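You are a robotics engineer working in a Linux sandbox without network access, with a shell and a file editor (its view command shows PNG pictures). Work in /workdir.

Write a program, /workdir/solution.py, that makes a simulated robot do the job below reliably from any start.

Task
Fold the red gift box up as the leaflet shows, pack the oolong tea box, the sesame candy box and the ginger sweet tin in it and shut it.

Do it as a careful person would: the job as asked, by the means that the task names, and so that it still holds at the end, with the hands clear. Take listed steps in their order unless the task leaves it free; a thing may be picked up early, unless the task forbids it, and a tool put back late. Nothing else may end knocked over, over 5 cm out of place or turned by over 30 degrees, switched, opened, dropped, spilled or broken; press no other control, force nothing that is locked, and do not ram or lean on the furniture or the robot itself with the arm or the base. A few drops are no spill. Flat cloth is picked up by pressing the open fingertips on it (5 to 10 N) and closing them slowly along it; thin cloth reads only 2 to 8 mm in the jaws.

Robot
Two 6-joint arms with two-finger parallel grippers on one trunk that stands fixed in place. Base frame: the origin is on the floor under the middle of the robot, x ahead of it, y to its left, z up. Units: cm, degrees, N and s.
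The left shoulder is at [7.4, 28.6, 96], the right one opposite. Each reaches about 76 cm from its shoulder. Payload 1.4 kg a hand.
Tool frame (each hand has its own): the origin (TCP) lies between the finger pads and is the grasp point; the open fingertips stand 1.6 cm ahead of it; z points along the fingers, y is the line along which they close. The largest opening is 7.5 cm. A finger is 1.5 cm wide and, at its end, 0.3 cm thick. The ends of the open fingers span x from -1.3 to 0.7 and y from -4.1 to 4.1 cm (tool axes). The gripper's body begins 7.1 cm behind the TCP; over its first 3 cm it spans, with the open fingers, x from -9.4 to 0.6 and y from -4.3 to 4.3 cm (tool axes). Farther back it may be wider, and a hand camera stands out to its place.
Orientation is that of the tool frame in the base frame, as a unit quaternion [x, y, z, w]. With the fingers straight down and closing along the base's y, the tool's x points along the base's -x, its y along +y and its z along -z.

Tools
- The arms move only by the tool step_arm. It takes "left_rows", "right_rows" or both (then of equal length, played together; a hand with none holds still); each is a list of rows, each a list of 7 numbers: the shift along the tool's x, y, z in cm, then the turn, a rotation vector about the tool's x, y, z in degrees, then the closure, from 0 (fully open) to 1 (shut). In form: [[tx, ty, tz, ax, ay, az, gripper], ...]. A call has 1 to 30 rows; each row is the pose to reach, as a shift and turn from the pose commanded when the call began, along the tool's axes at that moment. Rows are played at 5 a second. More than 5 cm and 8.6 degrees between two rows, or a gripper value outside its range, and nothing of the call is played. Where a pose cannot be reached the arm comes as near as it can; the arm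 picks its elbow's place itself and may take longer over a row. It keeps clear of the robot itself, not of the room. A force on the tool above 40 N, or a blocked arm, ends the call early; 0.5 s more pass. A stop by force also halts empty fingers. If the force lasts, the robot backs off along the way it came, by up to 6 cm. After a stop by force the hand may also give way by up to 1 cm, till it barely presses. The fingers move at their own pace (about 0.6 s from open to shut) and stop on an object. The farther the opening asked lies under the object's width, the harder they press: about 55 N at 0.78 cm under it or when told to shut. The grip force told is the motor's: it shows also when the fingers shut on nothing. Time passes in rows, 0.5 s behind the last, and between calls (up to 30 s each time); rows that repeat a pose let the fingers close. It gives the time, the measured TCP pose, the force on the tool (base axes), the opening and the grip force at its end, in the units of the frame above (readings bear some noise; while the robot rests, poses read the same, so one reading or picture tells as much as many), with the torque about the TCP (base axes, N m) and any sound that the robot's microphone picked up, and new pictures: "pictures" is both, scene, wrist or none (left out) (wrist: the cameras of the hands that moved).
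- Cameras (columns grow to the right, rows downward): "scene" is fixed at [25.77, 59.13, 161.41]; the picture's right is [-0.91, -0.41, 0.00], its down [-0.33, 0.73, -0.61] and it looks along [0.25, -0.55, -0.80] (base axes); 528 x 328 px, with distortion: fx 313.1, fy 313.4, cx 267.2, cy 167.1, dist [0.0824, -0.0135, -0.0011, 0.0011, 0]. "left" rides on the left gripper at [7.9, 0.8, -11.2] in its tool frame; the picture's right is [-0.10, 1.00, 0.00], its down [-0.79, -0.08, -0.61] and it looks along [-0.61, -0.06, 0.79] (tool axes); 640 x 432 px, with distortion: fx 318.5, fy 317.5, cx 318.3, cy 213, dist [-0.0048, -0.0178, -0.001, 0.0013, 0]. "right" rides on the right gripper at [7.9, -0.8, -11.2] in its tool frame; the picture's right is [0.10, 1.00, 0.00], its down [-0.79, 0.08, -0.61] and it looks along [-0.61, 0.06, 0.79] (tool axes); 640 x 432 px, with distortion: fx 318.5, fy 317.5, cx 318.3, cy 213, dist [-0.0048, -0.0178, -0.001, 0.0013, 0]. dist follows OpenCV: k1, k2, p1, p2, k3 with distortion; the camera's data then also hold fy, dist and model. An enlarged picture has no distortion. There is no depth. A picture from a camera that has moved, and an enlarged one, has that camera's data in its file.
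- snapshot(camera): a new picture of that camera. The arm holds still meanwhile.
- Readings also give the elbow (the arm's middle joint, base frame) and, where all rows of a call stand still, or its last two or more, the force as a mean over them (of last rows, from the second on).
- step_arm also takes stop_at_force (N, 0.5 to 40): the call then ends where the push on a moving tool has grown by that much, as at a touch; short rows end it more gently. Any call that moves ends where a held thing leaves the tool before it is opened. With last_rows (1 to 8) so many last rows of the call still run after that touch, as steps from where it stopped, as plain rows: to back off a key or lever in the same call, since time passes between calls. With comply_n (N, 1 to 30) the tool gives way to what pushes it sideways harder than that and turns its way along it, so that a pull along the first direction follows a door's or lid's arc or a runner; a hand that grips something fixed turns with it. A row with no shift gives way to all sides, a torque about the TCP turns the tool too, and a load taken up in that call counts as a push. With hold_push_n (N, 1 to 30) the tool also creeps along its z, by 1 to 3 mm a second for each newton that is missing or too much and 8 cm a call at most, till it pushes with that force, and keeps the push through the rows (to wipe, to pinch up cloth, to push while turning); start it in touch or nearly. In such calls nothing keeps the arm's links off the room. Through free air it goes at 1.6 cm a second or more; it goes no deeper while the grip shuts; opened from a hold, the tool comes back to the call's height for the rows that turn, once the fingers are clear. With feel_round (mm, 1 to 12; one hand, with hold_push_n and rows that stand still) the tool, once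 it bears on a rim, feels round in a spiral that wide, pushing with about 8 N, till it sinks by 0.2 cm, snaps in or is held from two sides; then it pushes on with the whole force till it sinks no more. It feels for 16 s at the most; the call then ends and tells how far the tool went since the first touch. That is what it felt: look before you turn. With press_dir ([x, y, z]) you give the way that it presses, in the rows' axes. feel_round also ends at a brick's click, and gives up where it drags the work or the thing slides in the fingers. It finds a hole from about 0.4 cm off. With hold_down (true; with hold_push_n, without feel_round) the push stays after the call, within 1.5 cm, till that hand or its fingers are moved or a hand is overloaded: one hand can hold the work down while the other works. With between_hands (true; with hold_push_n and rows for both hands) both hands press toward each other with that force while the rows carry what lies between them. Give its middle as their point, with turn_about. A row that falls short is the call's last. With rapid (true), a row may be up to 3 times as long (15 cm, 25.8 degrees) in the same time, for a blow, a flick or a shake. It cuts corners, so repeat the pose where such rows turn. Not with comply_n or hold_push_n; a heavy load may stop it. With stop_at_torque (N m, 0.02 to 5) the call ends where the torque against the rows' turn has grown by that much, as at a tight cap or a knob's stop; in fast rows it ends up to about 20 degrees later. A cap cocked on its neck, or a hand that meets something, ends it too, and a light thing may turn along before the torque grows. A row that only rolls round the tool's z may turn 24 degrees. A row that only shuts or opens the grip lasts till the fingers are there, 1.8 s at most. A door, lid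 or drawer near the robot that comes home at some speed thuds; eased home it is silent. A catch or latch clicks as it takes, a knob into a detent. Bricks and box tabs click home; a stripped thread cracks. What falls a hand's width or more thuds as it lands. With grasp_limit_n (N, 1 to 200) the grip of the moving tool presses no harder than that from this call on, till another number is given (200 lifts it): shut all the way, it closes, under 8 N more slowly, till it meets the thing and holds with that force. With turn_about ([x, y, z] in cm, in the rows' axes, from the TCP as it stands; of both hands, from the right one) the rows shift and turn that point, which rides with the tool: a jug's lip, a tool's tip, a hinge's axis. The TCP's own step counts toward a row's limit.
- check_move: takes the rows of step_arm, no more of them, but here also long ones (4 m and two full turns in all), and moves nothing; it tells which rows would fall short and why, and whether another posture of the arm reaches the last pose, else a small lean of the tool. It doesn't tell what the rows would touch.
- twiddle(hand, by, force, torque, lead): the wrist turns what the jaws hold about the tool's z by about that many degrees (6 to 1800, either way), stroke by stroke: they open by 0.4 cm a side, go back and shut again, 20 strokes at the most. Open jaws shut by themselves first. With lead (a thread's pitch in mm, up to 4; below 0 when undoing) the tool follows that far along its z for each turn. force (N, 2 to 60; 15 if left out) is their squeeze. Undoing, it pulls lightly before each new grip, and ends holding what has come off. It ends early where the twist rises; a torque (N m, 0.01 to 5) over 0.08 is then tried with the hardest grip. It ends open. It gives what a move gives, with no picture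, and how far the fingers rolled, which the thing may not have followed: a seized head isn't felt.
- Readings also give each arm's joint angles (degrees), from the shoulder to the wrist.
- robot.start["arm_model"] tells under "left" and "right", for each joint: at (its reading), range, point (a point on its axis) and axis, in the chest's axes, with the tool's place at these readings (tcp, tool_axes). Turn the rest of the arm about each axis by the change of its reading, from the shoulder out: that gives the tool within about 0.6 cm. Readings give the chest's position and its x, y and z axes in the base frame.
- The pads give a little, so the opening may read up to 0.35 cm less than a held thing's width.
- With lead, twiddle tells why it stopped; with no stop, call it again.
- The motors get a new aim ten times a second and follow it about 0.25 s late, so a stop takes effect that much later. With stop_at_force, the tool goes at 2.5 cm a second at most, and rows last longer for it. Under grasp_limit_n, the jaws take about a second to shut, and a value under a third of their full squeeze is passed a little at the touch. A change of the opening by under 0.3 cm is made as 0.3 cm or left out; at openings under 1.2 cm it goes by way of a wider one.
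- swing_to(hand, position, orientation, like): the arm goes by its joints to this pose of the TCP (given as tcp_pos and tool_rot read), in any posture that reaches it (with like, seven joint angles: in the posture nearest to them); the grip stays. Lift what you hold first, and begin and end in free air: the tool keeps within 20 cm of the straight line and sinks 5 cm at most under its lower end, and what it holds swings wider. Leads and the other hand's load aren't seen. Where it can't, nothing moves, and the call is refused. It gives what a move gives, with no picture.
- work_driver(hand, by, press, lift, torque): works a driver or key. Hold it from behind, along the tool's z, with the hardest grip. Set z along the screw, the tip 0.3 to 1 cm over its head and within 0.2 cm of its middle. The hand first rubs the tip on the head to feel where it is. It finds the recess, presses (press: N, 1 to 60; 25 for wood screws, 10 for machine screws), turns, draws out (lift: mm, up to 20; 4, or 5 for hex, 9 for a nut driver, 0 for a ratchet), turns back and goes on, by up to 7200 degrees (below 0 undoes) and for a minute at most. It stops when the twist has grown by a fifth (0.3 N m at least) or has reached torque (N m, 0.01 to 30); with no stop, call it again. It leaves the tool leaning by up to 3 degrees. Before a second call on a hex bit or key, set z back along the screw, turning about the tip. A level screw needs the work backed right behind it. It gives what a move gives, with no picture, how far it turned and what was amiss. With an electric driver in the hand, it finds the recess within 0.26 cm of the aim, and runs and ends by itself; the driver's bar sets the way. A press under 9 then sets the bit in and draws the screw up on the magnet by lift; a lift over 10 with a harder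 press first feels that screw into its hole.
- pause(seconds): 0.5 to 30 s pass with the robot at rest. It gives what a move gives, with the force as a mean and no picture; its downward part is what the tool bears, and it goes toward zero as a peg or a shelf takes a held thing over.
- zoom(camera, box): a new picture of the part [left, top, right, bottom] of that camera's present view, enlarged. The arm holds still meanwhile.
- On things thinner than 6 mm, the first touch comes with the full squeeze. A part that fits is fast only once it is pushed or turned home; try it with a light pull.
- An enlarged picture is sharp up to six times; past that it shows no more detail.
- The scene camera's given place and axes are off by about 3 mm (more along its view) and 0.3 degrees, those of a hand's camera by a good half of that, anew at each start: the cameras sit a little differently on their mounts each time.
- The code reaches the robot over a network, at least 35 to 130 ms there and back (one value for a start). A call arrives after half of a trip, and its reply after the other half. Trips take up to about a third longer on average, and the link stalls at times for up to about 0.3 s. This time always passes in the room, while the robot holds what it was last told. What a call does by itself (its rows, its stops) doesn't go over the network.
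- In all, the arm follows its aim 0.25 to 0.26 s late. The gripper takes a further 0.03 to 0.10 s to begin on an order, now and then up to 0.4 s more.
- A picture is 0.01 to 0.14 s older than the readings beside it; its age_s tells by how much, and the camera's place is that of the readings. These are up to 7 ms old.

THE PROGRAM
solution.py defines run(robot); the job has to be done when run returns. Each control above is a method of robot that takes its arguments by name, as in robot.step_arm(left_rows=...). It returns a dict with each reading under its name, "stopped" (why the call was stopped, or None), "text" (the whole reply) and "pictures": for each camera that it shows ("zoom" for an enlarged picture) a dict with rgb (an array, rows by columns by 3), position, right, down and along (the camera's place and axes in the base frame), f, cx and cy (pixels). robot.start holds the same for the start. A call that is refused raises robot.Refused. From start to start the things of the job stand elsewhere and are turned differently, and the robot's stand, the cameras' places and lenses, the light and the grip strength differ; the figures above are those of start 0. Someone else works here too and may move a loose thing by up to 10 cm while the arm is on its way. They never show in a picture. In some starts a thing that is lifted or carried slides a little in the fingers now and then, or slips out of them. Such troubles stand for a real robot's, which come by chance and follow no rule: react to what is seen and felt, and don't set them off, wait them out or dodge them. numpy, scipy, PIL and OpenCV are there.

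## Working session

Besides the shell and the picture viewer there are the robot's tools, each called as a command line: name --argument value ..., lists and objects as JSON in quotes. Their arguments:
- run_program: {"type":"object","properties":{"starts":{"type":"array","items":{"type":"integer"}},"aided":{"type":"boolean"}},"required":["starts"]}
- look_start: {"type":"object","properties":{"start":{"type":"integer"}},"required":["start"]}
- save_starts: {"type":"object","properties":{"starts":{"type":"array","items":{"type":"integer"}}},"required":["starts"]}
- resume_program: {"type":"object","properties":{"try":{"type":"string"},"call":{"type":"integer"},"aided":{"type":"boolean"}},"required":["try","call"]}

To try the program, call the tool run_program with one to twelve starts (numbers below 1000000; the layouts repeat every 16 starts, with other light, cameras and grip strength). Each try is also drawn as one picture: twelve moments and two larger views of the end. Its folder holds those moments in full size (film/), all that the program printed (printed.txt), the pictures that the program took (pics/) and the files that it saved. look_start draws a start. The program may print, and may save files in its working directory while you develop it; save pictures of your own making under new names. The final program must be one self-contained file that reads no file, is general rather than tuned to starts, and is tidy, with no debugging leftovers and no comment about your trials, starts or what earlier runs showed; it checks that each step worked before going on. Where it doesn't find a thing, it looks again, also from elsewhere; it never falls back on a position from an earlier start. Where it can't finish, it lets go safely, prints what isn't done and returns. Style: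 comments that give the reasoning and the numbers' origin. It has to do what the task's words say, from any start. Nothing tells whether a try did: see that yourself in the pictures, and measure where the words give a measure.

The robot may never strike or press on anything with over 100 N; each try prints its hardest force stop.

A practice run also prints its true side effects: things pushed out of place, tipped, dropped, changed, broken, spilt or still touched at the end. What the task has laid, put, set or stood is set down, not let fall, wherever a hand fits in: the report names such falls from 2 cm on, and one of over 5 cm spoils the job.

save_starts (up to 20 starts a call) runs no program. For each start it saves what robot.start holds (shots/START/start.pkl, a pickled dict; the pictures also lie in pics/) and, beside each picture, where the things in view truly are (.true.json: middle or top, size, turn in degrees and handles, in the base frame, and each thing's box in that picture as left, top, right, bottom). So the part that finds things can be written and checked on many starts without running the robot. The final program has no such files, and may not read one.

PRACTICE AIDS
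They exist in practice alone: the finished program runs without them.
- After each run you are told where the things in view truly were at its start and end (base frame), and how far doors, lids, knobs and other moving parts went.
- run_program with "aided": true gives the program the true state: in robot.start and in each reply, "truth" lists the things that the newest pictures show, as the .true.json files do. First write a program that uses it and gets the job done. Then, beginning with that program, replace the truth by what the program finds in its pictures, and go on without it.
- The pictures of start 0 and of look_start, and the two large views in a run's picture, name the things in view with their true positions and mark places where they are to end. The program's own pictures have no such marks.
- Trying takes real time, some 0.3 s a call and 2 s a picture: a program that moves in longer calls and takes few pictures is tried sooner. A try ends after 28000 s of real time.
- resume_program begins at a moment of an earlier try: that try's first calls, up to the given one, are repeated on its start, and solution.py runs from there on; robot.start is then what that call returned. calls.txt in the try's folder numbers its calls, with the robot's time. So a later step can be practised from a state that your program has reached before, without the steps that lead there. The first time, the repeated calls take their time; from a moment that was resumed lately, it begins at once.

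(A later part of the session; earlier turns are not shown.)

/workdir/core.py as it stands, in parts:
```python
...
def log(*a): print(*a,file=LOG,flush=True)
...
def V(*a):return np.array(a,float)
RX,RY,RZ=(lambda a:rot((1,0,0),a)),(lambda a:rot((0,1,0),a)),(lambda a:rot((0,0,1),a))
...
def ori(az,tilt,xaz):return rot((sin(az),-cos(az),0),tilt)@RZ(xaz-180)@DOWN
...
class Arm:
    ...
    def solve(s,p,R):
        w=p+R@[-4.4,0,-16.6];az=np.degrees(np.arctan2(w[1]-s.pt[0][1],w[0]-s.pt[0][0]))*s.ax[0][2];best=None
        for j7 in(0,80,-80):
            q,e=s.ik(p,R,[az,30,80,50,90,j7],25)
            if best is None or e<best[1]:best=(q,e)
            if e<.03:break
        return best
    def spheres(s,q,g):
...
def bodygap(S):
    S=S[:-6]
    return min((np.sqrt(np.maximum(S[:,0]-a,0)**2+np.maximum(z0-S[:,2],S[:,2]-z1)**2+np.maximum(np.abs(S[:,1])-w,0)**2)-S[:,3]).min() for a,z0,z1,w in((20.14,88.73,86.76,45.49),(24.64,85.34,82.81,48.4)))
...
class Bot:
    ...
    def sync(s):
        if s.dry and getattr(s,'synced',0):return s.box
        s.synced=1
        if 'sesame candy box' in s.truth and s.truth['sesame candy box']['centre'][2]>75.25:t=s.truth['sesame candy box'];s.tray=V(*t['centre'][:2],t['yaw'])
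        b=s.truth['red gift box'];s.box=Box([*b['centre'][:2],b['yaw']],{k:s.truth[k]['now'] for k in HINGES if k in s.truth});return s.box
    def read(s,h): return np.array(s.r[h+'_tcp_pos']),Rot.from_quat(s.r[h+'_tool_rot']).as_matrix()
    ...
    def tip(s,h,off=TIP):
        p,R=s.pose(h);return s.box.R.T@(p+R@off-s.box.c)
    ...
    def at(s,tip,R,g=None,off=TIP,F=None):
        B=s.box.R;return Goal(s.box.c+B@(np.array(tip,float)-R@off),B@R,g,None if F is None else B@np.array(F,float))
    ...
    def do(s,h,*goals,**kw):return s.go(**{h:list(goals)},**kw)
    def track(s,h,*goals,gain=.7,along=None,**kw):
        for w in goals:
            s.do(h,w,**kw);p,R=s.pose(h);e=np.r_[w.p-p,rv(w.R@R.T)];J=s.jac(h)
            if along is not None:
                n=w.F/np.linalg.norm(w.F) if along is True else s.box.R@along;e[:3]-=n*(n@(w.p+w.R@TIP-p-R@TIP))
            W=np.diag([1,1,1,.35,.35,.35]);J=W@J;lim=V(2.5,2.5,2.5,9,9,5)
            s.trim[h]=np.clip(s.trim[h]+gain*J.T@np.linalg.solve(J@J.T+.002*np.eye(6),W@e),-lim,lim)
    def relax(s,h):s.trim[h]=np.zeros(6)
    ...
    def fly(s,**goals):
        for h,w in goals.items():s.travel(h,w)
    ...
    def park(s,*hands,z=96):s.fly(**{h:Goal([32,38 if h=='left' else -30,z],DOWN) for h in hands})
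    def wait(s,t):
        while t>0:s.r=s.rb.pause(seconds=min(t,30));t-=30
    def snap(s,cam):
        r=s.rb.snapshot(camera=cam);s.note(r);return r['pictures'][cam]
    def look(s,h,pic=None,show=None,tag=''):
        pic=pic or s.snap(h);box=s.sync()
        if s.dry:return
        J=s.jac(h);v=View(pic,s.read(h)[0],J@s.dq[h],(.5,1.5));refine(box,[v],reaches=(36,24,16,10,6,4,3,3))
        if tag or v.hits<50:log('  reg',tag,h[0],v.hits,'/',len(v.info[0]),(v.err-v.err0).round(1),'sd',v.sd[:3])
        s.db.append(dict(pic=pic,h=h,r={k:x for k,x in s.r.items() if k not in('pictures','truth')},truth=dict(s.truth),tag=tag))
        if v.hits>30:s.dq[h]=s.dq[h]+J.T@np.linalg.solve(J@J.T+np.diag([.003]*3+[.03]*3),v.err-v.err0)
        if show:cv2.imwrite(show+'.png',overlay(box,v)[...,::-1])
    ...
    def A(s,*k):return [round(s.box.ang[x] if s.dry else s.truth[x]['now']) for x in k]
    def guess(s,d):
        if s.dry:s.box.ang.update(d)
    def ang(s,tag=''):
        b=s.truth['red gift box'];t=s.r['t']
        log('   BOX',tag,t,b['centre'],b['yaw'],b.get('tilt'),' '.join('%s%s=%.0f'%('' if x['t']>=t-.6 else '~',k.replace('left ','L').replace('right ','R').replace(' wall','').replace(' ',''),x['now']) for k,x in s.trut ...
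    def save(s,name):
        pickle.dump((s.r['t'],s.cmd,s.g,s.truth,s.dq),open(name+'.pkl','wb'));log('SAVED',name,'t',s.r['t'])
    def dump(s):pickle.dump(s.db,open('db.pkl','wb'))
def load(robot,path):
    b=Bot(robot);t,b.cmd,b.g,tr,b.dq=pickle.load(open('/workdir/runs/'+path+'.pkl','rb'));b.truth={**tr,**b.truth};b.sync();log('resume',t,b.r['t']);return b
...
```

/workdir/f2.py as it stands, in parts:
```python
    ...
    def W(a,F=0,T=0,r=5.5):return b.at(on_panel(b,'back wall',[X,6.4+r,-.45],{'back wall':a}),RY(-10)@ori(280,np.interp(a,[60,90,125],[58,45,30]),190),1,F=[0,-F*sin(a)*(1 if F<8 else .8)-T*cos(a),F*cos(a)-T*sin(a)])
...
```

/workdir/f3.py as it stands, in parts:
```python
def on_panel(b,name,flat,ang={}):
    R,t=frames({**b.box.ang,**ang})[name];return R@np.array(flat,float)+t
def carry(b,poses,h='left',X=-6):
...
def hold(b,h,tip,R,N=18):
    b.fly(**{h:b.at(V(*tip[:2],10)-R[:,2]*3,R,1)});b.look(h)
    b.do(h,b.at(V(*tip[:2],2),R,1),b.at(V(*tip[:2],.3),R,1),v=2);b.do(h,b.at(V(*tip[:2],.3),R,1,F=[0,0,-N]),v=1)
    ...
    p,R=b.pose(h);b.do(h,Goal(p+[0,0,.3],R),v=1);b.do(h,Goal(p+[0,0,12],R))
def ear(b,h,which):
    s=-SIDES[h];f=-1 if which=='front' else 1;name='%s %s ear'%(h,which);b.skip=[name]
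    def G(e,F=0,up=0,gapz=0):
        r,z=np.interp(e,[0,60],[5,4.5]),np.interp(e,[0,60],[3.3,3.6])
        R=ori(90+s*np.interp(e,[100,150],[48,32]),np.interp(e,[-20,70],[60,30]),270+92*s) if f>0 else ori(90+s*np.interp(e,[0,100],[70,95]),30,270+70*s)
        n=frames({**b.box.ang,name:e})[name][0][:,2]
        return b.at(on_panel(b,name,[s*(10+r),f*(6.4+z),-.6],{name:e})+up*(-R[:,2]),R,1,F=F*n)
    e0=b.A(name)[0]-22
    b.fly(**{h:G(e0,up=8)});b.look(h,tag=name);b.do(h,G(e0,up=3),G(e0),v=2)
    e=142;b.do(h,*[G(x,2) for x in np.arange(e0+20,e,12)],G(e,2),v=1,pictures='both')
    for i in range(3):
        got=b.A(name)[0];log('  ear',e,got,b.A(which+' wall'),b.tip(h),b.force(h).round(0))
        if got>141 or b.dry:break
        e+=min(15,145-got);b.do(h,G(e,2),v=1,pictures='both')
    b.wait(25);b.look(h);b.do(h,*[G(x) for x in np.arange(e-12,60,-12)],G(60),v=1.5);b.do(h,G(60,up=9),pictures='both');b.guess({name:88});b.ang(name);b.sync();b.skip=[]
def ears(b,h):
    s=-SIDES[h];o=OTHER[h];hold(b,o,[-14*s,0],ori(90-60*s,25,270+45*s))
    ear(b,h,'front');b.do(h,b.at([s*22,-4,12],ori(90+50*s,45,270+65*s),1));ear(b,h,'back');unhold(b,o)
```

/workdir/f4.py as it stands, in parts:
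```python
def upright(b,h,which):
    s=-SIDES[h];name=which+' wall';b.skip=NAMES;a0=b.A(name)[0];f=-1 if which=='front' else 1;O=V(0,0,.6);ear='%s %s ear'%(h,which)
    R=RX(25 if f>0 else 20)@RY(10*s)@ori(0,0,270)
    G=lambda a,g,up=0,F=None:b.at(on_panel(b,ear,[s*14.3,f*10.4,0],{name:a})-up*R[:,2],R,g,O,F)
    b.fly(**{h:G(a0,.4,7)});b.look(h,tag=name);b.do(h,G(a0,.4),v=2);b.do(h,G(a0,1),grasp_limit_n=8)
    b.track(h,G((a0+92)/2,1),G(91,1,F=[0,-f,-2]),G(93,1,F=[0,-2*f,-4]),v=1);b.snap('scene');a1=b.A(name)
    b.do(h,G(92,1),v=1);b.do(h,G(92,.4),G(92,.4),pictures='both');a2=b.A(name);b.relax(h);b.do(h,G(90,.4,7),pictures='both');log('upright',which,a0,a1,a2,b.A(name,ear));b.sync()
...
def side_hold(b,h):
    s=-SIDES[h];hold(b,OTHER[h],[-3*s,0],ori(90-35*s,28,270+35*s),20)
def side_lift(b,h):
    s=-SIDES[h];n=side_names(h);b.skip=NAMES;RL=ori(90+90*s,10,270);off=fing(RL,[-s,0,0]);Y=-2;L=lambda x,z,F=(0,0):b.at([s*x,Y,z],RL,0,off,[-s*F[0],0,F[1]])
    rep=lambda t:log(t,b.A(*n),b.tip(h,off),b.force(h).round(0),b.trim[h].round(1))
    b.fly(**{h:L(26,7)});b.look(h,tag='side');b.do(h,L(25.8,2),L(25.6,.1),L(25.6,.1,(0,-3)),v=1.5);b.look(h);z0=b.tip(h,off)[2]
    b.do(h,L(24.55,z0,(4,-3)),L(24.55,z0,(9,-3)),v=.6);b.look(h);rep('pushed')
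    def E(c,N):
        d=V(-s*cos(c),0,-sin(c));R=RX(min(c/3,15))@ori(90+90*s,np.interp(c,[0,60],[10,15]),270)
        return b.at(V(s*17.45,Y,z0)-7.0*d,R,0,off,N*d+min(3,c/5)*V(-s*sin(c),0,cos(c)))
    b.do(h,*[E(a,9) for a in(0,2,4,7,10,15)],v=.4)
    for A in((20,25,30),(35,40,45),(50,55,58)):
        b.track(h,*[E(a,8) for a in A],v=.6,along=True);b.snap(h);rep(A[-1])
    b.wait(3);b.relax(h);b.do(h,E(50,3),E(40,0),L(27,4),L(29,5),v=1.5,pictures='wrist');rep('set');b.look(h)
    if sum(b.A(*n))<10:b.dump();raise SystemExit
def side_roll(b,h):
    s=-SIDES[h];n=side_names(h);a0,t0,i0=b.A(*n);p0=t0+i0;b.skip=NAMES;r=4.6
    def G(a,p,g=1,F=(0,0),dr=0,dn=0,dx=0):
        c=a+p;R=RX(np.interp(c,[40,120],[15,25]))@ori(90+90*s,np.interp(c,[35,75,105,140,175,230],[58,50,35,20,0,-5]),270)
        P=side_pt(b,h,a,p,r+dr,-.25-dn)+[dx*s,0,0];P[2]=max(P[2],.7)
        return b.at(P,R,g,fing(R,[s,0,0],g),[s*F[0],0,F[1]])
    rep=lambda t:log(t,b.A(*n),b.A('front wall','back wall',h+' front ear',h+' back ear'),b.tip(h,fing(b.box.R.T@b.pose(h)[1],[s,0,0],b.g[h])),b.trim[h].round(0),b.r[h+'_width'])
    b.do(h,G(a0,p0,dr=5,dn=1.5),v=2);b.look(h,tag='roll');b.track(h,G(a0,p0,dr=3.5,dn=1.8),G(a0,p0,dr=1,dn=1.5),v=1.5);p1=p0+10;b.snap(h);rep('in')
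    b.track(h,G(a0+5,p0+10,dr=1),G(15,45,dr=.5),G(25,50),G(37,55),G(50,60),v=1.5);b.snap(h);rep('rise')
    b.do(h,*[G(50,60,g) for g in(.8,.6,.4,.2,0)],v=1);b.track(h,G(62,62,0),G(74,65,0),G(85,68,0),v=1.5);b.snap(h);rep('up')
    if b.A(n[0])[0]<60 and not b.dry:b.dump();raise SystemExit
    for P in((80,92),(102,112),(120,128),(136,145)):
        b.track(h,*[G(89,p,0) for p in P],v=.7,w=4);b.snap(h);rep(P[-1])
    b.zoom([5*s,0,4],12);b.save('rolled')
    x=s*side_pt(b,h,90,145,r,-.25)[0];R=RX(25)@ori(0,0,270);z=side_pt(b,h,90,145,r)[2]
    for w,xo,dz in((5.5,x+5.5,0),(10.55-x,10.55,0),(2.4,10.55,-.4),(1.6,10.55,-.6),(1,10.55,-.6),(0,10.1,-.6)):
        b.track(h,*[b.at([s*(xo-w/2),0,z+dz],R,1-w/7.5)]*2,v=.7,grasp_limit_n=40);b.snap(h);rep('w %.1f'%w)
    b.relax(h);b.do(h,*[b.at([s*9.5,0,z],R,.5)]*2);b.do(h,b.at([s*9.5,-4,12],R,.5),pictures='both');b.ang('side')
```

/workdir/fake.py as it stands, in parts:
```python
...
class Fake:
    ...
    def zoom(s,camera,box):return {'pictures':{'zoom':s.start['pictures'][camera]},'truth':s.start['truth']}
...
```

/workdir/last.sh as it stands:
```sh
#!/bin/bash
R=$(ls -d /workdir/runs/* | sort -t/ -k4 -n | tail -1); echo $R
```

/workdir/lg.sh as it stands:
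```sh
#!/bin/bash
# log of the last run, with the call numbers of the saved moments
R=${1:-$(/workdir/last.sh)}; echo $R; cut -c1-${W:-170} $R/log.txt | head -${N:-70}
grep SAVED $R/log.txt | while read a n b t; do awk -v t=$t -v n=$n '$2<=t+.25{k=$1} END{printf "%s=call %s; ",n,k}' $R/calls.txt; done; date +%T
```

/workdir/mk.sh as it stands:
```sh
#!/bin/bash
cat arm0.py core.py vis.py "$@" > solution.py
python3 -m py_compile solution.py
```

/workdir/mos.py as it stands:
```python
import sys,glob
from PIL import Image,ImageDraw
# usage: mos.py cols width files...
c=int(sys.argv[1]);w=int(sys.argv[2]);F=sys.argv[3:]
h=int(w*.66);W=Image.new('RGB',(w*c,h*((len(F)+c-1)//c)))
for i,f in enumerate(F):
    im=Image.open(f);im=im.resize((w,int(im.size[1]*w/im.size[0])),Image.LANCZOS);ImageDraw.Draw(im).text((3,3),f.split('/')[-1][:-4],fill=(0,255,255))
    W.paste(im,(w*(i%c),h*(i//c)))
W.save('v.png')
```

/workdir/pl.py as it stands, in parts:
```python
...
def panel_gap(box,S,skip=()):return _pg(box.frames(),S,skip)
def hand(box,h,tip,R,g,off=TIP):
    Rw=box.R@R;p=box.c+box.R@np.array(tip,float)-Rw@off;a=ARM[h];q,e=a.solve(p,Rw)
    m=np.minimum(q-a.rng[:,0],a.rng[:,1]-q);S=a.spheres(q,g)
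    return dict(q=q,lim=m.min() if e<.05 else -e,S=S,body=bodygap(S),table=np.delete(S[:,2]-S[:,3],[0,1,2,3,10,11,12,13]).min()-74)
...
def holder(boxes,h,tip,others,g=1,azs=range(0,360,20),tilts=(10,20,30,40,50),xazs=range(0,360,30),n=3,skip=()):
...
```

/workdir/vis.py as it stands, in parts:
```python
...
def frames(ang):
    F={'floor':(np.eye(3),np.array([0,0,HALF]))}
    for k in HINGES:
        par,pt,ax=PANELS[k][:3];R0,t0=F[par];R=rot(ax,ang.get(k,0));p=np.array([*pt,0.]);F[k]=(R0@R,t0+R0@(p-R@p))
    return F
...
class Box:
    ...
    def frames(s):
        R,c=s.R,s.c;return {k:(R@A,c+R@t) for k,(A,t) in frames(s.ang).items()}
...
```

```bash
cd /workdir; python3 - <<'E'
s=open('f4.py').read()
s=s.replace("hold(b,OTHER[h],[-3*s,0],ori(90-35*s,28,270+35*s),20)","hold(b,OTHER[h],[-3*s,.5],ori(90-15*s,35,270),20)")
s=s.replace("[40,120],[15,25]","[40,140],[15,33]").replace("+[dx*s,0,0]","+[dx*s,-2,0]").replace("R=RX(25)@ori(0,0,270);z=","R=RX(33)@ori(0,0,270);z=").replace("s*(xo-w/2),0,","s*(xo-w/2),-2,").replace("[s*9.5,0,z]","[s*9.5,-2,z]").replace("[s*9.5,-4,12]","[s*9.5,-6,12]")
open('f4.py','w').write(s)
E
cat > e17.py <<'E'
def run(robot):
    b=load(robot,'049_start15/back');b.park('right');carry(b,[V(46,22,-15),V(45,22,-88),V(42,22,-88)]);b.save('carried')
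    ears(b,'right');b.save('rears');ears(b,'left');b.save('lears')
    side_hold(b,'right');upright(b,'right','front');upright(b,'right','back');b.save('upright')
    side_lift(b,'right');b.guess({'right inner wall':28});b.save('sidelift');side_roll(b,'right');b.zoom([5,0,4],14);b.save('side');b.dump()
E
./mk.sh f1.py f2.py f3.py f4.py e17.py; FROM=049_start15/back python3 fake.py 15; grep travel /tmp/fk/log.txt
```

```text
call 48 ['left'] elbow 99 arms 12.8 body 2.2 -1.6 tuck flap/30 b.do(h,b.at(V(*tip[:2],2),R,1),b.at(V(*tip[:2],.3),R,1),v=2);b.do(h,b.
```

```bash
cd /workdir; cat > p5.py <<'E'
from pl import *
ears={'%s %s ear'%(a,c):88 for a in('left','right') for c in('front','back')}
for h,P in(('right',[42,22,-88]),('left',[42,14,-88])):
    s=-SIDES[h];bx=[Box(P,{'front wall':89,'back wall':89,'lid':12,'tuck flap':4,**ears})];print(P)
    R=[hand(bx[0],h,[s*x,-2,z],RX(33)@ori(90+90*s,t,270),g,V(0,s*3.8*(1-g),1.6)) for x,z,t,g in((10,5,0,.5),(6,5,-5,0),(13,9,10,0),(14,6,35,0))]
    print([round(r['lim']) for r in R],[round(panel_gap(bx[0],r['S'][29:])[0],1) for r in R],[round(r['body']) for r in R])
    for tip in([-3*s,0,.3],[-6*s,.3,.3],[-6*s,1.5,.3]):holder(bx,OTHER[h],tip,R,azs=[90-s*x for x in(-15,0,15,30,45)],tilts=(22,28,34,40),xazs=range(180,361,30),n=2)
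E
python3 p5.py; sed -i 's/if sum(b.A(\*n))<10:/if sum(b.A(*n))<10 and not b.dry:/' f4.py
```

```text
[42, 22, -88]
[54, 39, 70, 60] [np.float64(3.1), np.float64(3.4), np.float64(7.1), np.float64(8.1)] [2, 2, 5, 4]
1.1 ori(60,40,270) gap 5.1 panel 0.1 left front ear/28 table 3.0 body 4.0 [ -2.  27. 141. -24.  71.   6.]
0.8 ori(75,40,270) gap 2.4 panel -0.2 front wall/26 table 3.2 body 4.2 [  4.  25. 145. -30.  84.   8.]
0.8 ori(90,34,270) gap 2.7 panel -0.2 tuck flap/38 table 3.7 body 3.2 [  4.  25. 139. -18.  94.   5.]
0.6 ori(90,40,270) gap 2.0 panel -0.4 left front ear/28 table 3.4 body 4.2 [  5.  25. 146. -30.  94.   5.]
0.8 ori(90,40,300) gap 4.7 panel -0.2 left front ear/28 table 3.0 body 4.8 [  0.  27. 144. -31.  91.  32.]
0.7 ori(90,40,270) gap 2.4 panel -0.3 left front ear/28 table 3.4 body 4.8 [  4.  26. 143. -29.  94.   5.]
[42, 14, -88]
[34, 36, 37, 45] [np.float64(2.3), np.float64(1.5), np.float64(7.1), np.float64(8.1)] [2, 2, 4, 2]
1.4 ori(120,34,270) gap 4.7 panel 0.4 right front ear/26 table 3.4 body 3.6 [49. 52. 88.  8. 99. 44.]
1.3 ori(105,34,270) gap 2.3 panel 0.6 front wall/27 table 3.6 body 3.4 [ 52.  54.  81.  16. 109.  45.]
1.1 ori(135,22,360) gap 2.2 panel 0.1 tuck flap/38 table 4.0 body 11.1 [ 50.  55.  76.  26.  91. -42.]
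1.0 ori(105,28,300) gap 2.7 panel 0.0 tuck flap/38 table 3.9 body 4.7 [ 50.  56.  76.  25. 105.  15.]
1.2 ori(120,34,330) gap 2.5 panel 0.2 front wall/28 table 3.4 body 9.0 [ 50.  52.  87.   8. 100. -15.]
1.1 ori(135,28,360) gap 2.9 panel 0.1 right front ear/28 table 3.7 body 11.6 [ 49.  53.  84.  16.  91. -43.]
```

```bash
cd /workdir; sed -i 's/\[-3\*s,.5\],ori(90-15\*s,35,270)/[-2.5*s,.2],ori(90-30*s,37+2*s,270)/' f4.py; ./mk.sh f1.py f2.py f3.py f4.py e17.py; FROM=049_start15/back python3 fake.py 15; grep travel /tmp/fk/log.txt
```

```text
call 48 ['left'] elbow 99 arms 14.1 body 1.7 -1.2 tuck flap/30 b.do(h,b.at(V(*tip[:2],2),R,1),b.at(V(*tip[:2],.3),R,1),v=2);b.do(h,b.
call 106 ['right'] elbow 60 arms 5.1 body 0.2 9.0  b.track(h,*[b.at([s*(xo-w/2),-2,z+dz],R,1-w/7.5)]*2,v=.7,grasp_limit_n
 dry run ok
```

resume_program --try "049_start15" --call 171 --aided true

```text
start 15: the program ran to its end; ended at 605 s after 133 calls; force stops 0; side effects: gift box is still touched; picture: runs/050_start15/film.png
truly, at the start (base frame, cm): red gift box middle [48.7, 10.7, 74.1], turned 4.0 degrees; oolong tea box middle [50.7, -26.3, 75.5], turned 30.0 degrees; red gift box inside top [48.7, 11.1, 74.3], turned 4.0 degrees; sesame candy box middle [46.9, -19.7, 75.3], turned 30.0 degrees; ginger sweet tin middle [43.0, -12.9, 75.3], turned 30.0 degrees; red gift box left wall top middle [31.3, 9.5, 74.1], turned to 0.0 degrees (shut 90.0, open 0.0); red gift box left outer wall middle [35.0, 9.7, 74.1], turned to 0.0 degrees (shut 90.0, open 0.0); red gift box left inner wall middle [27.6, 9.2, 74.1], turned to 0.0 degrees (shut 90.0, open 0.0); red gift box left back ear middle [35.2, 19.4, 74.1], turned to 0.0 degrees (shut 90.0, open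 0.0); red gift box left front ear middle [36.6, 0.1, 74.1], turned to -0.0 degrees (shut 90.0, open 0.0); red gift box left lid wing middle [35.6, 29.3, 74.1], turned to 0.0 degrees (shut 90.0, open 0.0); red gift box back wall middle [48.0, 20.5, 74.1], turned to -0.0 degrees (shut 90.0, open 0.0); red gift box front wall middle [49.4, 1.0, 74.1], turned to 0.0 degrees (shut 90.0, open 0.0); red gift box lid middle [47.3, 30.1, 74.1], turned to 0.0 degrees (shut 90.0, open 0.0); red gift box right outer wall middle [62.4, 11.7, 74.1], turned to 0.0 degrees (shut 90.0, open 0.0); red gift box right back ear middle [60.9, 21.3, 74.1], turned to 0.0 degrees (shut 90.0, open 0.0)
truly, at the end (base frame, cm): red gift box middle [44.8, 22.3, 74.1], turned -89.0 degrees; oolong tea box middle [50.7, -26.3, 75.5], turned 30.0 degrees; red gift box inside top [45.2, 22.3, 74.3], turned -89.0 degrees; sesame candy box middle [46.9, -19.7, 75.3], turned 30.0 degrees; red gift box front wall middle [38.2, 22.2, 77.5], turned to 87.9 degrees (shut 90.0, open 0.0); red gift box right front ear middle [38.5, 9.4, 77.4], turned to 2.6 degrees (shut 90.0, open 0.0); red gift box back wall middle [52.2, 22.4, 77.4], turned to 73.1 degrees (shut 90.0, open 0.0); red gift box right back ear middle [49.5, 12.0, 78.1], turned to 82.5 degrees (shut 90.0, open 0.0); red gift box right outer wall middle [44.9, 8.6, 74.1], turned to -0.0 degrees (shut 90.0, open 0.0); red gift box left outer wall middle [44.6, 36.1, 74.1], turned to 0.0 degrees (shut 90.0, open 0.0); red gift box left front ear middle [38.2, 35.1, 77.4], turned to 2.6 degrees (shut 90.0, open 0.0); red gift box right lid wing middle [54.1, 10.6, 86.9], turned to -1.5 degrees (shut 90.0, open 0.0); red gift box right wall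 top middle [44.9, 4.8, 74.2], turned to 4.5 degrees (shut 90.0, open 0.0); red gift box right inner wall middle [45.0, 1.7, 76.1], turned to 28.9 degrees (shut 90.0, open 0.0); red gift box left back ear middle [52.5, 35.2, 77.1], turned to -11.6 degrees (shut 90.0, open 0.0); red gift box left wall top middle [44.6, 39.8, 74.2], turned to 1.0 degrees (shut 90.0, open 0.0)
truly, parts that move: red gift box left wall top turns from 90 (shut) to 0 (open) degrees: 0 at the start, 0 to 1.2 on the way, 1 at the end; red gift box left outer wall turns from 90 (shut) to 0 (open) degrees: 0 at the start, -0.2 to 0.6 on the way, 0 at the end; red gift box left inner wall turns from 90 (shut) to 0 (open) degrees: 0 at the start, 0 to 1.2 on the way, 1.1 at the end; red gift box left back ear turns from 90 (shut) to 0 (open) degrees: 0 at the start, -38.8 to 0 on the way, -11.6 at the end; red gift box left front ear turns from 90 (shut) to 0 (open) degrees: -0 at the start, -19.6 to 2.6 on the way, 2.6 at the end; red gift box left lid wing turns from 90 (shut) to 0 (open) degrees: 0 at the start, 0 to 0 on the way, 0 at the end; red gift box back wall turns from 90 (shut) to 0 (open) degrees: -0 at the start, -0 to 147.3 on the way, 73.1 at the end; red gift box front wall turns from 90 (shut) to 0 (open) degrees: 0 at the start, 0 to 125.9 on the way, 87.9 at the end
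```

```bash
cd /workdir; N=120 ./lg.sh | grep -v "  reg"
```

```text
/workdir/runs/050_start15
resume 283.7 283.8
pinch t 305.7 l tip [-5.31 -6.67  3.71] F [-1.  1. -1.] w 0.24
   BOX carried 308.3 [46.2, 21.7, 74.3] -14.0 1 Lbackear=-13 Lfrontear=-20 back=87 front=84 lid=11 ~Rbackear=-13 tuckflap=3 Rfrontear=-20
   BOX carried 314.9 [45.2, 22.4, 74.4] -87.0 2 Lbackear=-13 Lfrontear=-20 back=86 front=83 lid=11 ~Rbackear=-13 ~tuckflap=3 Rfrontear=-20
   BOX carried 315.8 [42.7, 22.4, 74.3] -87.0 2 Lbackear=-13 Lfrontear=-20 back=86 front=83 lid=11 ~Rbackear=-13 ~tuckflap=3 Rfrontear=-20
SAVED carried t 318.2
  ear 142 2 [108] [ 6.37 -5.07  4.39] [ 0. -0.  1.]
  ear 157 2 [103] [ 5.77 -6.24  3.7 ] [ 3. -3.  0.]
  ear 172 2 [97] [ 5.59 -7.26  3.28] [ 1. -1.  0.]
   BOX right front ear 372.8 [43.5, 22.5, 74.2] -84.0 0 Lbackear=-13 Lfrontear=-20 ~back=82 ~front=126 ~lid=11 Rbackear=-13 ~tuckflap=3 Rfrontear=3
  ear 142 133 [71] [6.46 4.34 4.86] [ 5. -4.  0.]
  ear 154 144 [70] [6.1  5.07 4.92] [ 3. -2.  0.]
   BOX right back ear 413.7 [43.5, 22.5, 74.1] -84.0 0 Lbackear=-13 Lfrontear=-20 ~back=70 ~front=89 ~lid=10 Rbackear=86 ~tuckflap=3 Rfrontear=3
SAVED rears t 416.9
  ear 142 2 [108] [-6.62 -4.78  3.77] [-1.  1. -0.]
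  ear 157 2 [100] [-5.98 -5.84  3.7 ] [-0.  1. -0.]
  ear 172 2 [92] [-5.64 -7.1   3.6 ] [ 1.  2. -0.]
   BOX left front ear 476.5 [44.8, 22.5, 74.2] -88.0 0 ~Lbackear=-13 Lfrontear=3 ~back=70 ~front=122 ~lid=10 Rbackear=85 ~tuckflap=3
  ear 142 -16 [70] [-6.26  5.54  5.42] [-1. -1. -0.]
  ear 157 -16 [70] [-5.75  6.28  5.06] [-1. -1.  1.]
  ear 172 -16 [70] [-5.6   7.32  4.72] [-0. -2.  1.]
   BOX left back ear 520.3 [44.8, 22.5, 74.2] -88.0 0 Lbackear=-12 Lfrontear=3 ~back=61 ~front=89 ~lid=10 Rbackear=85 ~tuckflap=3
SAVED lears t 524.8
upright front 89 [98] [98] [89, 3]
upright back 69 [73] [73] [73, 82]
SAVED upright t 565.2
pushed [0, 1, 1] [24.65 -1.81  0.25] [4. 7. 4.] [0. 0. 0. 0. 0. 0.]
30 [0, 14, 15] [23.84 -1.75  3.58] [5. 6. 3.] [ 0.1 -0.5  1.1 -0.2 -0.6  0.6]
45 [2, 19, 53] [19.61 -1.85  5.02] [3. 0. 3.] [ 1.   2.5 -2.5  5.5  3.2  0.9]
58 [0, 16, 52] [20.24 -2.37  4.68] [ 4. -0.  1.] [ 0.6  2.1 -2.5  5.5  2.2  0.8]
set [0, 6, 28] [29.   -1.93  4.55] [-3.  5. -1.] [0. 0. 0. 0. 0. 0.]
SAVED sidelift t 590.0
in [0, 6, 28] [88, 73, 3, 82] [23.5  -2.48  1.93] [ 0.  0. -0. -0.  0.  0.] 0.84
rise [0, 4, 29] [88, 73, 3, 82] [13.52 -2.1  10.92] [ 0. -0. -0.  0.  0.  0.] 0.07
up [0, 4, 29] [88, 73, 3, 82] [ 6.82 -2.1   9.94] [ 0.  0. -1.  1.  0.  1.] 7.49
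carried=call 183; rears=call 210; lears=call 240; upright=call 266; sidelift=call 288; 15:09:01
```

```bash
cd /workdir; R=runs/050_start15; ls $R/pics/*.png | xargs -n1 basename | sed 's/.png//' | tr '\n' ' '; grep "  reg" $R/log.txt | cut -c1-90
```

```text
204_scene 209_left 212_scene 213_scene 214_scene 217_left 219_left 224_right 226_right 226_scene 227_right 227_scene 228_right 228_scene 229_right 229_scene 232_right 234_right 234_scene 237_right 239_right 239_scene 240_right 240_scene 243_right 245_right 245_scene 250_right 255_left 257_left 257_scene 258_left 258_scene 259_left 259_scene 260_left 260_scene 263_left 265_left 265_scene 268_left 270_left 270_scene 271_left 271_scene 272_left 272_scene 273_left 273_scene 275_left 278_left 278_scene 282_left 286_right 292_scene 294_right 294_scene 295_right 295_scene 297_right 303_scene 305_right 305_scene 306_right 306_scene 308_right 310_right 312_right 317_right 321_right 325_right 327_right 328_right 330_right 333_right 340_right 345_right   reg carry l 129 / 203 [-0.7 -0.4  0.1  0.9  0.2 -1. ] sd [0.14 0.09 0.19]
  reg carried l 124 / 181 [ 0.2  0.1  0.4 -0.8 -0.7  1. ] sd [0.12 0.12 0.18]
  reg right front ear r 158 / 376 [ 0.   0.1  0.1 -0.4  0.1  1.3] sd [0.07 0.09 0.14]
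  reg right back ear r 33 / 365 [-0.2  1.   0.4  0.5 -1.9  0.4] sd [0.07 0.15 0.09]
  reg left front ear l 144 / 380 [ 0.3  0.1  0.4 -0.3 -0.8  0.1] sd [0.08 0.09 0.17]
  reg left back ear l 143 / 379 [-0.3  0.1 -0.1 -0.6  0.2  0.6] sd [0.04 0.06 0.04]
  reg  l 32 / 149 [-0.1 -0.4  0.   0.3 -0.2 -0. ] sd [0.13 0.13 0.19]
  reg front wall r 160 / 355 [ 0.   0.4 -0.1 -0.7  0.7 -1.4] sd [0.07 0.12 0.09]
  reg back wall r 54 / 212 [-0.2 -0.  -0.1 -0.1  0.3  0.1] sd [0.15 0.18 0.14]
  reg side r 116 / 189 [ 0.5 -0.2  0.2  0.9 -0.6  0.7] sd [0.05 0.08 0.11]
  reg roll r 98 / 350 [ 0.1 -0.1  0.3  0.3  0.7  0.5] sd [0.07 0.2  0.1 ]
```

```bash
cd /workdir; P=runs/050_start15/pics; python3 mos.py 4 400 $P/224_right.png $P/226_right.png $P/226_scene.png $P/237_right.png $P/268_left.png $P/270_left.png $P/330_right.png $P/333_right.png
```

```text
(no output)
```

View /workdir/v.png

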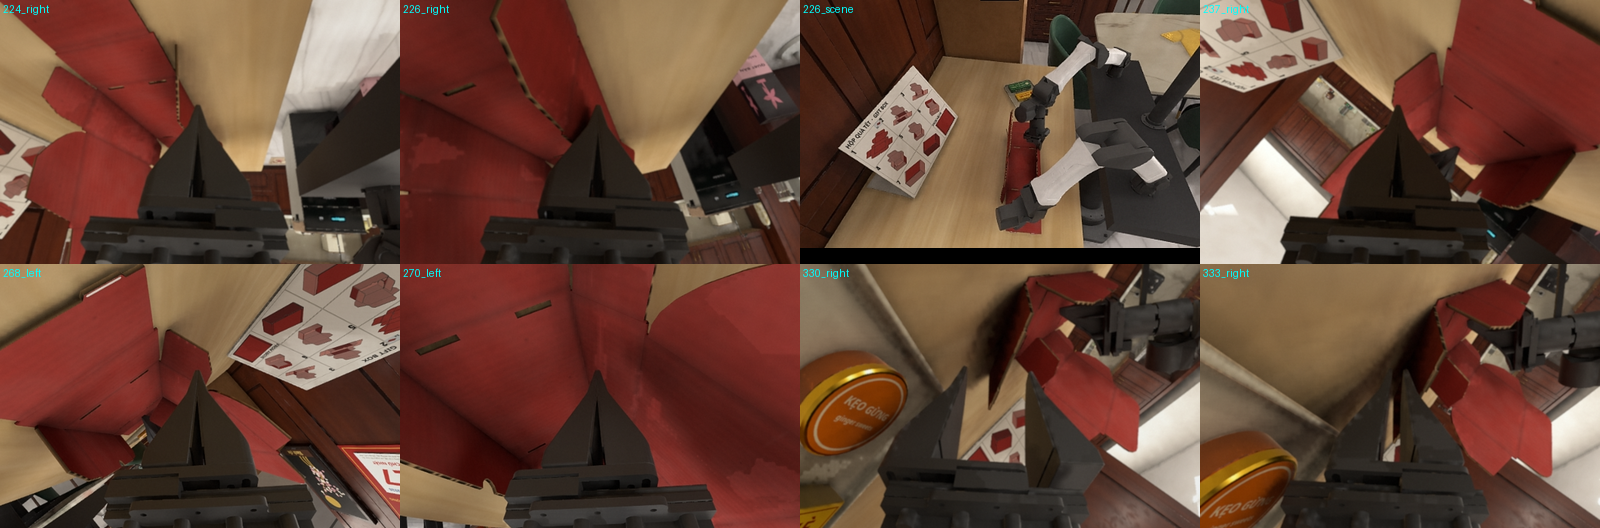

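```bash
cd /workdir
python3 - <<'E'
s=open('f3.py').read()
i=s.index('def ear(b');j=s.index('def ears(')
s=s[:i]+'''def ear_goal(b,h,which,e,F=0,up=0,r=None):
    s=-SIDES[h];f=-1 if which=='front' else 1;name='%s %s ear'%(h,which);I=lambda x,y:np.interp(e,x,y)
    if f<0:R=ori(90+s*I([20,100],[30,95]),I([20,100],[42,30]),270+70*s);r=r or I([20,70],[5,4.5]);z=I([30,90],[1.5,3.2])
    else:R=ori(90+s*I([0,100,150],[58,48,32]),I([-20,70],[58,30]),270+92*s);r=r or I([-10,40],[3.8,4.5]);z=I([30,90],[1.6,3.4])
    n=frames({**b.box.ang,name:e})[name][0][:,2]
    return b.at(on_panel(b,name,[s*(10+r),f*(6.4+z),-.6],{name:e})+up*(-R[:,2]),R,1,F=F*n)
def ear(b,h,which):
    name='%s %s ear'%(h,which);b.skip=[name];G=lambda *a,**k:ear_goal(b,h,which,*a,**k)
    e0=b.A(name)[0];rep=lambda e:log('  ear',e,b.A(name,which+' wall'),b.tip(h),b.trim[h].round(0))
    if which=='front':b.fly(**{h:G(e0-22,up=7)});b.look(h,tag=name);b.do(h,G(e0-22,up=3),G(e0-22),v=2)
    else:b.fly(**{h:G(e0-35,up=4,r=9)});b.look(h,tag=name);b.do(h,G(e0-35,r=7),G(e0-45),v=2)
    for A in(np.arange(e0-5,25,12),(35,50,65),(80,95,110),(122,133,141)):
        b.track(h,*[G(x,1.5) for x in A],v=1.5);b.snap(h);rep(A[-1])
    e=141
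    for i in range(3):
        got=b.A(name)[0]
        if got<90 and not b.dry:b.zoom([0,0,4],16);raise SystemExit
        if got>140 or b.dry:break
        e+=min(15,144-got);b.track(h,G(e,1.5),v=1);b.snap(h);rep(e)
    b.wait(25);b.relax(h);b.do(h,*[G(x) for x in np.arange(e-12,60,-12)],G(60),v=1.5);b.do(h,G(60,up=9),pictures='both');b.guess({name:88});log(name,b.A(name,which+' wall'));b.sync();b.skip=[]
'''+s[j:]
s=s.replace("ear(b,h,'front');b.do(h,b.at([s*22,-4,12],ori(90+50*s,45,270+65*s),1));ear","ear(b,h,'front');ear")
open('f3.py','w').write(s)
s=open('f4.py').read()
s=s.replace("b.do(h,G(a0,p0,dr=5,dn=1.5),v=2);b.look","b.do(h,*[G(a0,p0,dr=6,dn=1.5)]*4,v=2);b.look")
open('f4.py','w').write(s)
E
cat > p6.py <<'E'
from pl import *
exec(open('f3.py').read())
class B:at=Bot.at
b=B();P=eval(sys.argv[1])
for h in('right','left'):
  for which in('front','back'):
    name='%s %s ear'%(h,which);out=[]
    for e,ea,kw in((-48,-13,dict(r=9,up=4)),(-58,-13,{}),(-10,-10,{}),(10,10,{}),(40,40,{}),(80,80,{}),(110,110,{}),(143,143,{})):
        if which=='front' and e<-40:e,ea,kw=-42,-20,dict(up=7*bool(kw))
        b.box=Box(P,{'front wall':87,'back wall':87,'lid':11,name:ea,h+(' back ear' if which=='front' else ' front ear'):-13 if which=='front' else 86});w=ear_goal(b,h,which,e,**kw)
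        q,er=ARM[h].solve(w.p,w.R);S=ARM[h].spheres(q,1);a=ARM[h];lim=np.minimum(q-a.rng[:,0],a.rng[:,1]-q).min() if er<.05 else -er
        k=np.r_[2:10,12:len(S)];g=panel_gap(b.box,S[k]);out.append('%d: l%.0f b%.1f t%.1f p%.1f %s'%(e,lim,bodygap(S),(S[k,2]-S[k,3]).min()-74,g[0],g[1].replace(h+' ','') if g[0]<.3 else ''))
    print(name,' | '.join(out))
E
python3 p6.py [44,22,-88]
```

```text
right front ear -42: l53 b0.5 t7.9 p7.3  | -42: l62 b1.5 t2.7 p2.0  | -10: l62 b3.0 t2.8 p0.5  | 10: l64 b4.4 t2.9 p0.4  | 40: l71 b8.1 t3.5 p-0.1 front ear/9 | 80: l63 b12.8 t5.1 p-0.0 front ear/1 | 110: l39 b14.2 t5.4 p-1.8 tuck flap/34 | 143: l37 b12.9 t5.3 p-3.0 tuck flap/34
right back ear -48: l63 b17.4 t3.8 p1.1  | -58: l58 b14.7 t1.9 p-1.1 lid wing/13 | -10: l63 b14.1 t2.3 p-0.5 lid wing/16 | 10: l66 b15.1 t2.7 p-0.8 back ear/8 | 40: l67 b15.7 t3.5 p-0.7 back ear/9 | 80: l62 b14.7 t5.2 p0.2 back ear/9 | 110: l58 b14.3 t5.5 p0.2 front ear/0 | 143: l38 b14.8 t5.4 p0.9 
left front ear -42: l11 b0.4 t7.9 p7.3  | -42: l11 b1.0 t2.7 p2.0  | -10: l17 b1.8 t2.8 p0.5  | 10: l21 b2.8 t2.9 p0.4  | 40: l34 b6.3 t3.5 p-0.1 front ear/1 | 80: l34 b11.4 t5.1 p-0.0 front ear/9 | 110: l38 b13.4 t5.4 p0.4  | 143: l42 b12.3 t5.3 p-0.1 lid wing/33
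left back ear -48: l6 b19.0 t3.8 p1.1  | -58: l20 b16.6 t1.9 p-1.1 lid wing/5 | -10: l13 b15.1 t2.3 p-0.5 lid wing/18 | 10: l13 b15.2 t2.7 p-0.8 back ear/0 | 40: l15 b15.0 t3.5 p-0.7 back ear/1 | 80: l21 b14.2 t5.2 p0.2 back ear/1 | 110: l27 b14.0 t5.5 p0.2 front ear/8 | 143: l32 b14.8 t5.4 p-1.4 tuck flap/34
```

```bash
cd /workdir; sed -i 's/I(\[20,100\],\[30,95\])/I([20,100],[30,80])/; s/G(e0-45),v=2/G(e0-38),v=2/; s/I(\[-10,40\],\[3.8,4.5\])/I([-10,40],[4.1,4.5])/; s/I(\[0,100,150\],\[58,48,32\])/I([0,100,150],[58,46,26])/' f3.py
cat > e17.py <<'E'
def run(robot):
    b=load(robot,'050_start15/carried')
    ears(b,'right');b.save('rears');ears(b,'left');b.save('lears')
    side_hold(b,'right');upright(b,'right','front');upright(b,'right','back');b.save('upright')
    side_lift(b,'right');b.guess({'right inner wall':28});b.save('sidelift');side_roll(b,'right');b.zoom([5,0,4],14);b.save('side');b.dump()
E
./mk.sh f1.py f2.py f3.py f4.py e17.py; FROM=050_start15/carried python3 fake.py 15; grep travel /tmp/fk/log.txt
```

```text
call 4 ['right'] elbow 99 arms 17.9 body -0.3 9.0  if which=='front':b.fly(**{h:G(e0-22,up=7)});b.look(h,tag=name);b.do(h
 dry run ok
  travel left 7 0 [np.float64(3.5), np.float64(1.5)]
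```

resume_program --try "050_start15" --call 183 --aided true

```text
start 15: the program ran to its end; ended at 348 s after 27 calls; force stops 0; side effects: gift box left side is still touched; gift box right front ear is still touched; gift box does not stay where it was left; picture: runs/051_start15/film.png
truly, at the start (base frame, cm): red gift box middle [48.7, 10.7, 74.1], turned 4.0 degrees; oolong tea box middle [50.7, -26.3, 75.5], turned 30.0 degrees; red gift box inside top [48.7, 11.1, 74.3], turned 4.0 degrees; sesame candy box middle [46.9, -19.7, 75.3], turned 30.0 degrees; ginger sweet tin middle [43.0, -12.9, 75.3], turned 30.0 degrees; red gift box left wall top middle [31.3, 9.5, 74.1], turned to 0.0 degrees (shut 90.0, open 0.0); red gift box left outer wall middle [35.0, 9.7, 74.1], turned to 0.0 degrees (shut 90.0, open 0.0); red gift box left inner wall middle [27.6, 9.2, 74.1], turned to 0.0 degrees (shut 90.0, open 0.0); red gift box left back ear middle [35.2, 19.4, 74.1], turned to 0.0 degrees (shut 90.0, open 0.0); red gift box left front ear middle [36.6, 0.1, 74.1], turned to -0.0 degrees (shut 90.0, open 0.0); red gift box left lid wing middle [35.6, 29.3, 74.1], turned to 0.0 degrees (shut 90.0, open 0.0); red gift box back wall middle [48.0, 20.5, 74.1], turned to -0.0 degrees (shut 90.0, open 0.0); red gift box front wall middle [49.4, 1.0, 74.1], turned to 0.0 degrees (shut 90.0, open 0.0); red gift box lid middle [47.3, 30.1, 74.1], turned to 0.0 degrees (shut 90.0, open 0.0); red gift box right outer wall middle [62.4, 11.7, 74.1], turned to 0.0 degrees (shut 90.0, open 0.0); red gift box right back ear middle [60.9, 21.3, 74.1], turned to 0.0 degrees (shut 90.0, open 0.0)
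truly, at the end (base frame, cm): red gift box middle [43.8, 23.6, 75.0], turned -83.0 degrees; oolong tea box middle [50.7, -26.3, 75.5], turned 30.0 degrees; red gift box inside top [44.2, 23.7, 75.1], turned -83.0 degrees; sesame candy box middle [46.9, -19.7, 75.3], turned 30.0 degrees; red gift box left outer wall middle [42.2, 37.2, 74.1], turned to 4.6 degrees (shut 90.0, open 0.0); red gift box right front ear middle [41.8, 11.9, 78.5], turned to 55.2 degrees (shut 90.0, open 0.0); red gift box left wall top middle [41.8, 40.9, 74.1], turned to 0.2 degrees (shut 90.0, open 0.0); red gift box right outer wall middle [45.4, 10.1, 75.0], turned to -18.0 degrees (shut 90.0, open 0.0); red gift box left front ear middle [35.7, 35.7, 77.4], turned to -19.5 degrees (shut 90.0, open 0.0); red gift box left inner wall middle [41.3, 44.6, 74.2], turned to -0.0 degrees (shut 90.0, open 0.0); red gift box right wall top middle [45.8, 6.5, 74.2], turned to 8.1 degrees (shut 90.0, open 0.0); red gift box left back ear middle [49.5, 37.4, 77.2], turned to -13.1 degrees (shut 90.0, open 0.0); red gift box right inner wall middle [46.2, 2.8, 74.1], turned to 5.4 degrees (shut 90.0, open 0.0); red gift box right back ear middle [52.4, 12.0, 79.2], turned to -13.1 degrees (shut 90.0, open 0.0); red gift box left lid wing middle [48.2, 37.0, 87.1], turned to 0.0 degrees (shut 90.0, open 0.0); red gift box front wall middle [38.2, 23.2, 78.2], turned to 103.4 degrees (shut 90.0, open 0.0)
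truly, parts that move: red gift box left wall top turns from 90 (shut) to 0 (open) degrees: 0 at the start, 0 to 0.2 on the way, 0.2 at the end; red gift box left outer wall turns from 90 (shut) to 0 (open) degrees: 0 at the start, 0 to 4.6 on the way, 4.6 at the end; red gift box left inner wall turns from 90 (shut) to 0 (open) degrees: 0 at the start, 0 to 0 on the way, -0 at the end; red gift box left back ear turns from 90 (shut) to 0 (open) degrees: 0 at the start, -13.1 to 0 on the way, -13.1 at the end; red gift box left front ear turns from 90 (shut) to 0 (open) degrees: -0 at the start, -19.6 to -0 on the way, -19.5 at the end; red gift box left lid wing turns from 90 (shut) to 0 (open) degrees: 0 at the start, 0 to 0 on the way, 0 at the end; red gift box back wall turns from 90 (shut) to 0 (open) degrees: -0 at the start, -0 to 89 on the way, 85.3 at the end; red gift box front wall turns from 90 (shut) to 0 (open) degrees: 0 at the start, 0 to 103.9 on the way, 103.4 at the end
```

```bash
cd /workdir; N=120 ./lg.sh | grep -v "  reg"
```

```text
/workdir/runs/051_start15
resume 318.2 318.2
  ear 23 [24, 84] [14.57 -5.39  1.91] [-0.  0. -0.  1. -0. -0.]
  ear 65 [50, 89] [13.17 -3.47  2.88] [-0.  1. -1.  0. -0. -0.]
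  ear 110 [52, 104] [12.19 -2.37  3.81] [ 2.  1. -1. -9. -4. -0.]
  ear 141 [55, 103] [10.8  -1.97  4.  ] [ 2.  2. -0. -9. -9.  0.]
15:13:23
```

```bash
cd /workdir; P=runs/051_start15/pics; python3 mos.py 3 520 $(ls $P/*.png | tail -6)
```

```text
(no output)
```

View /workdir/v.png

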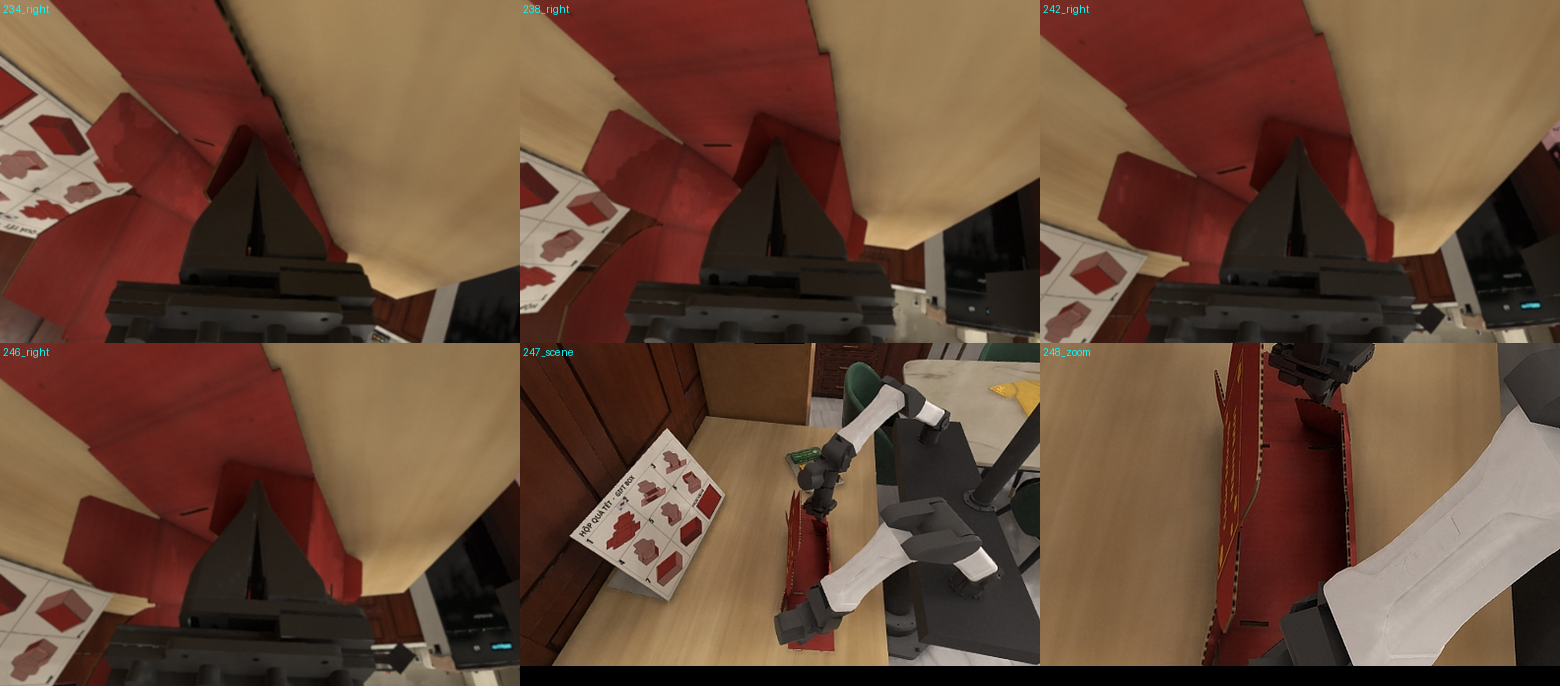

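```bash
cd /workdir
python3 - <<'E'
s=open('f3.py').read()
s=s.replace("z=I([30,90],[1.5,3.2])","z=4.2").replace("z=I([30,90],[1.6,3.4])","z=I([0,60],[3.2,4.2])").replace("R=ori(90+s*I([20,100],[30,80]),I([20,100],[42,30]),270+70*s)","R=ori(90+s*I([20,100],[55,80]),34,270+70*s)")
i=s.index('def ears(')
s=s[:i]+'''def wall_grip(b,h,a,X,r=4.8,g=1,F=None):
    s=-SIDES[h];return b.at(on_panel(b,'front wall',[s*X,-6.4-r,0],{'front wall':a}),RX(90-a)@RY(s*25)@ori(0,0,90-90*s),g,V(0,0,0),F)
def ears(b,h):
    o=OTHER[h];a=b.A('front wall')[0];X=6.5;b.skip=['front wall'];W=lambda a,*x,**k:wall_grip(b,o,a,X,*x,**k)
    b.fly(**{o:W(a,12,.4)});b.look(o,tag='grip');b.do(o,W(a,9,.4),W(a,4.8,.4),v=2);b.do(o,W(a),W(a),grasp_limit_n=45);b.do(o,W(80,F=[0,0,-10]),v=1,tag='grip');b.guess({'front wall':80})
    ear(b,h,'front');ear(b,h,'back')
    b.track(o,W(86,F=[0,0,-5]),W(92,F=[0,0,-5]),v=1);b.relax(o);b.do(o,W(90));b.do(o,W(90,g=.4),W(90,g=.4));b.do(o,W(90,12,.4),v=2,pictures='scene');b.guess({'front wall':88});b.ang('ears')
'''
open('f3.py','w').write(s)
E
./mk.sh f1.py f2.py f3.py f4.py e17.py; FROM=050_start15/carried python3 fake.py 15; grep travel /tmp/fk/log.txt
```

```text
call 44 ['left'] elbow 99 arms 10.0 body 6.9 -0.3 tuck flap/30 b.track(o,W(86,F=[0,0,-5]),W(92,F=[0,0,-5]),v=1);b.relax(o);b.do(o,W(9
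call 45 ['right'] elbow 46 arms 0.0 body 8.3 3.8 right lid wing/6 b.fly(**{o:W(a,12,.4)});b.look(o,tag='grip');b.do(o,W(a,9,.4),W(a,4.8,
call 50 ['left'] elbow 99 arms 10.6 body 0.2 9.0  if which=='front':b.fly(**{h:G(e0-22,up=7)});b.look(h,tag=name);b.do(h
 dry run ok
```

```bash
cd /workdir; sed -i "s/b.guess({'front wall':88});b.ang('ears')/b.guess({'front wall':88});b.ang('ears');b.park(o)/; s/G(e0-22,up=7)/G(e0-15,up=6)/; s/G(e0-22,up=3),G(e0-22)/G(e0-19,up=3),G(e0-20)/" f3.py; sed -i "s/upright(b,'right','front');//" e17.py;  ./mk.sh f1.py f2.py f3.py f4.py e17.py; FROM=050_start15/carried python3 fake.py 15
```

```text
call 44 ['left'] elbow 99 arms 10.0 body 6.9 -0.3 tuck flap/30 b.track(o,W(86,F=[0,0,-5]),W(92,F=[0,0,-5]),v=1);b.relax(o);b.do(o,W(9
call 51 ['left'] elbow 99 arms 10.7 body 0.2 9.0  if which=='front':b.fly(**{h:G(e0-15,up=6)});b.look(h,tag=name);b.do(h
 dry run ok
```

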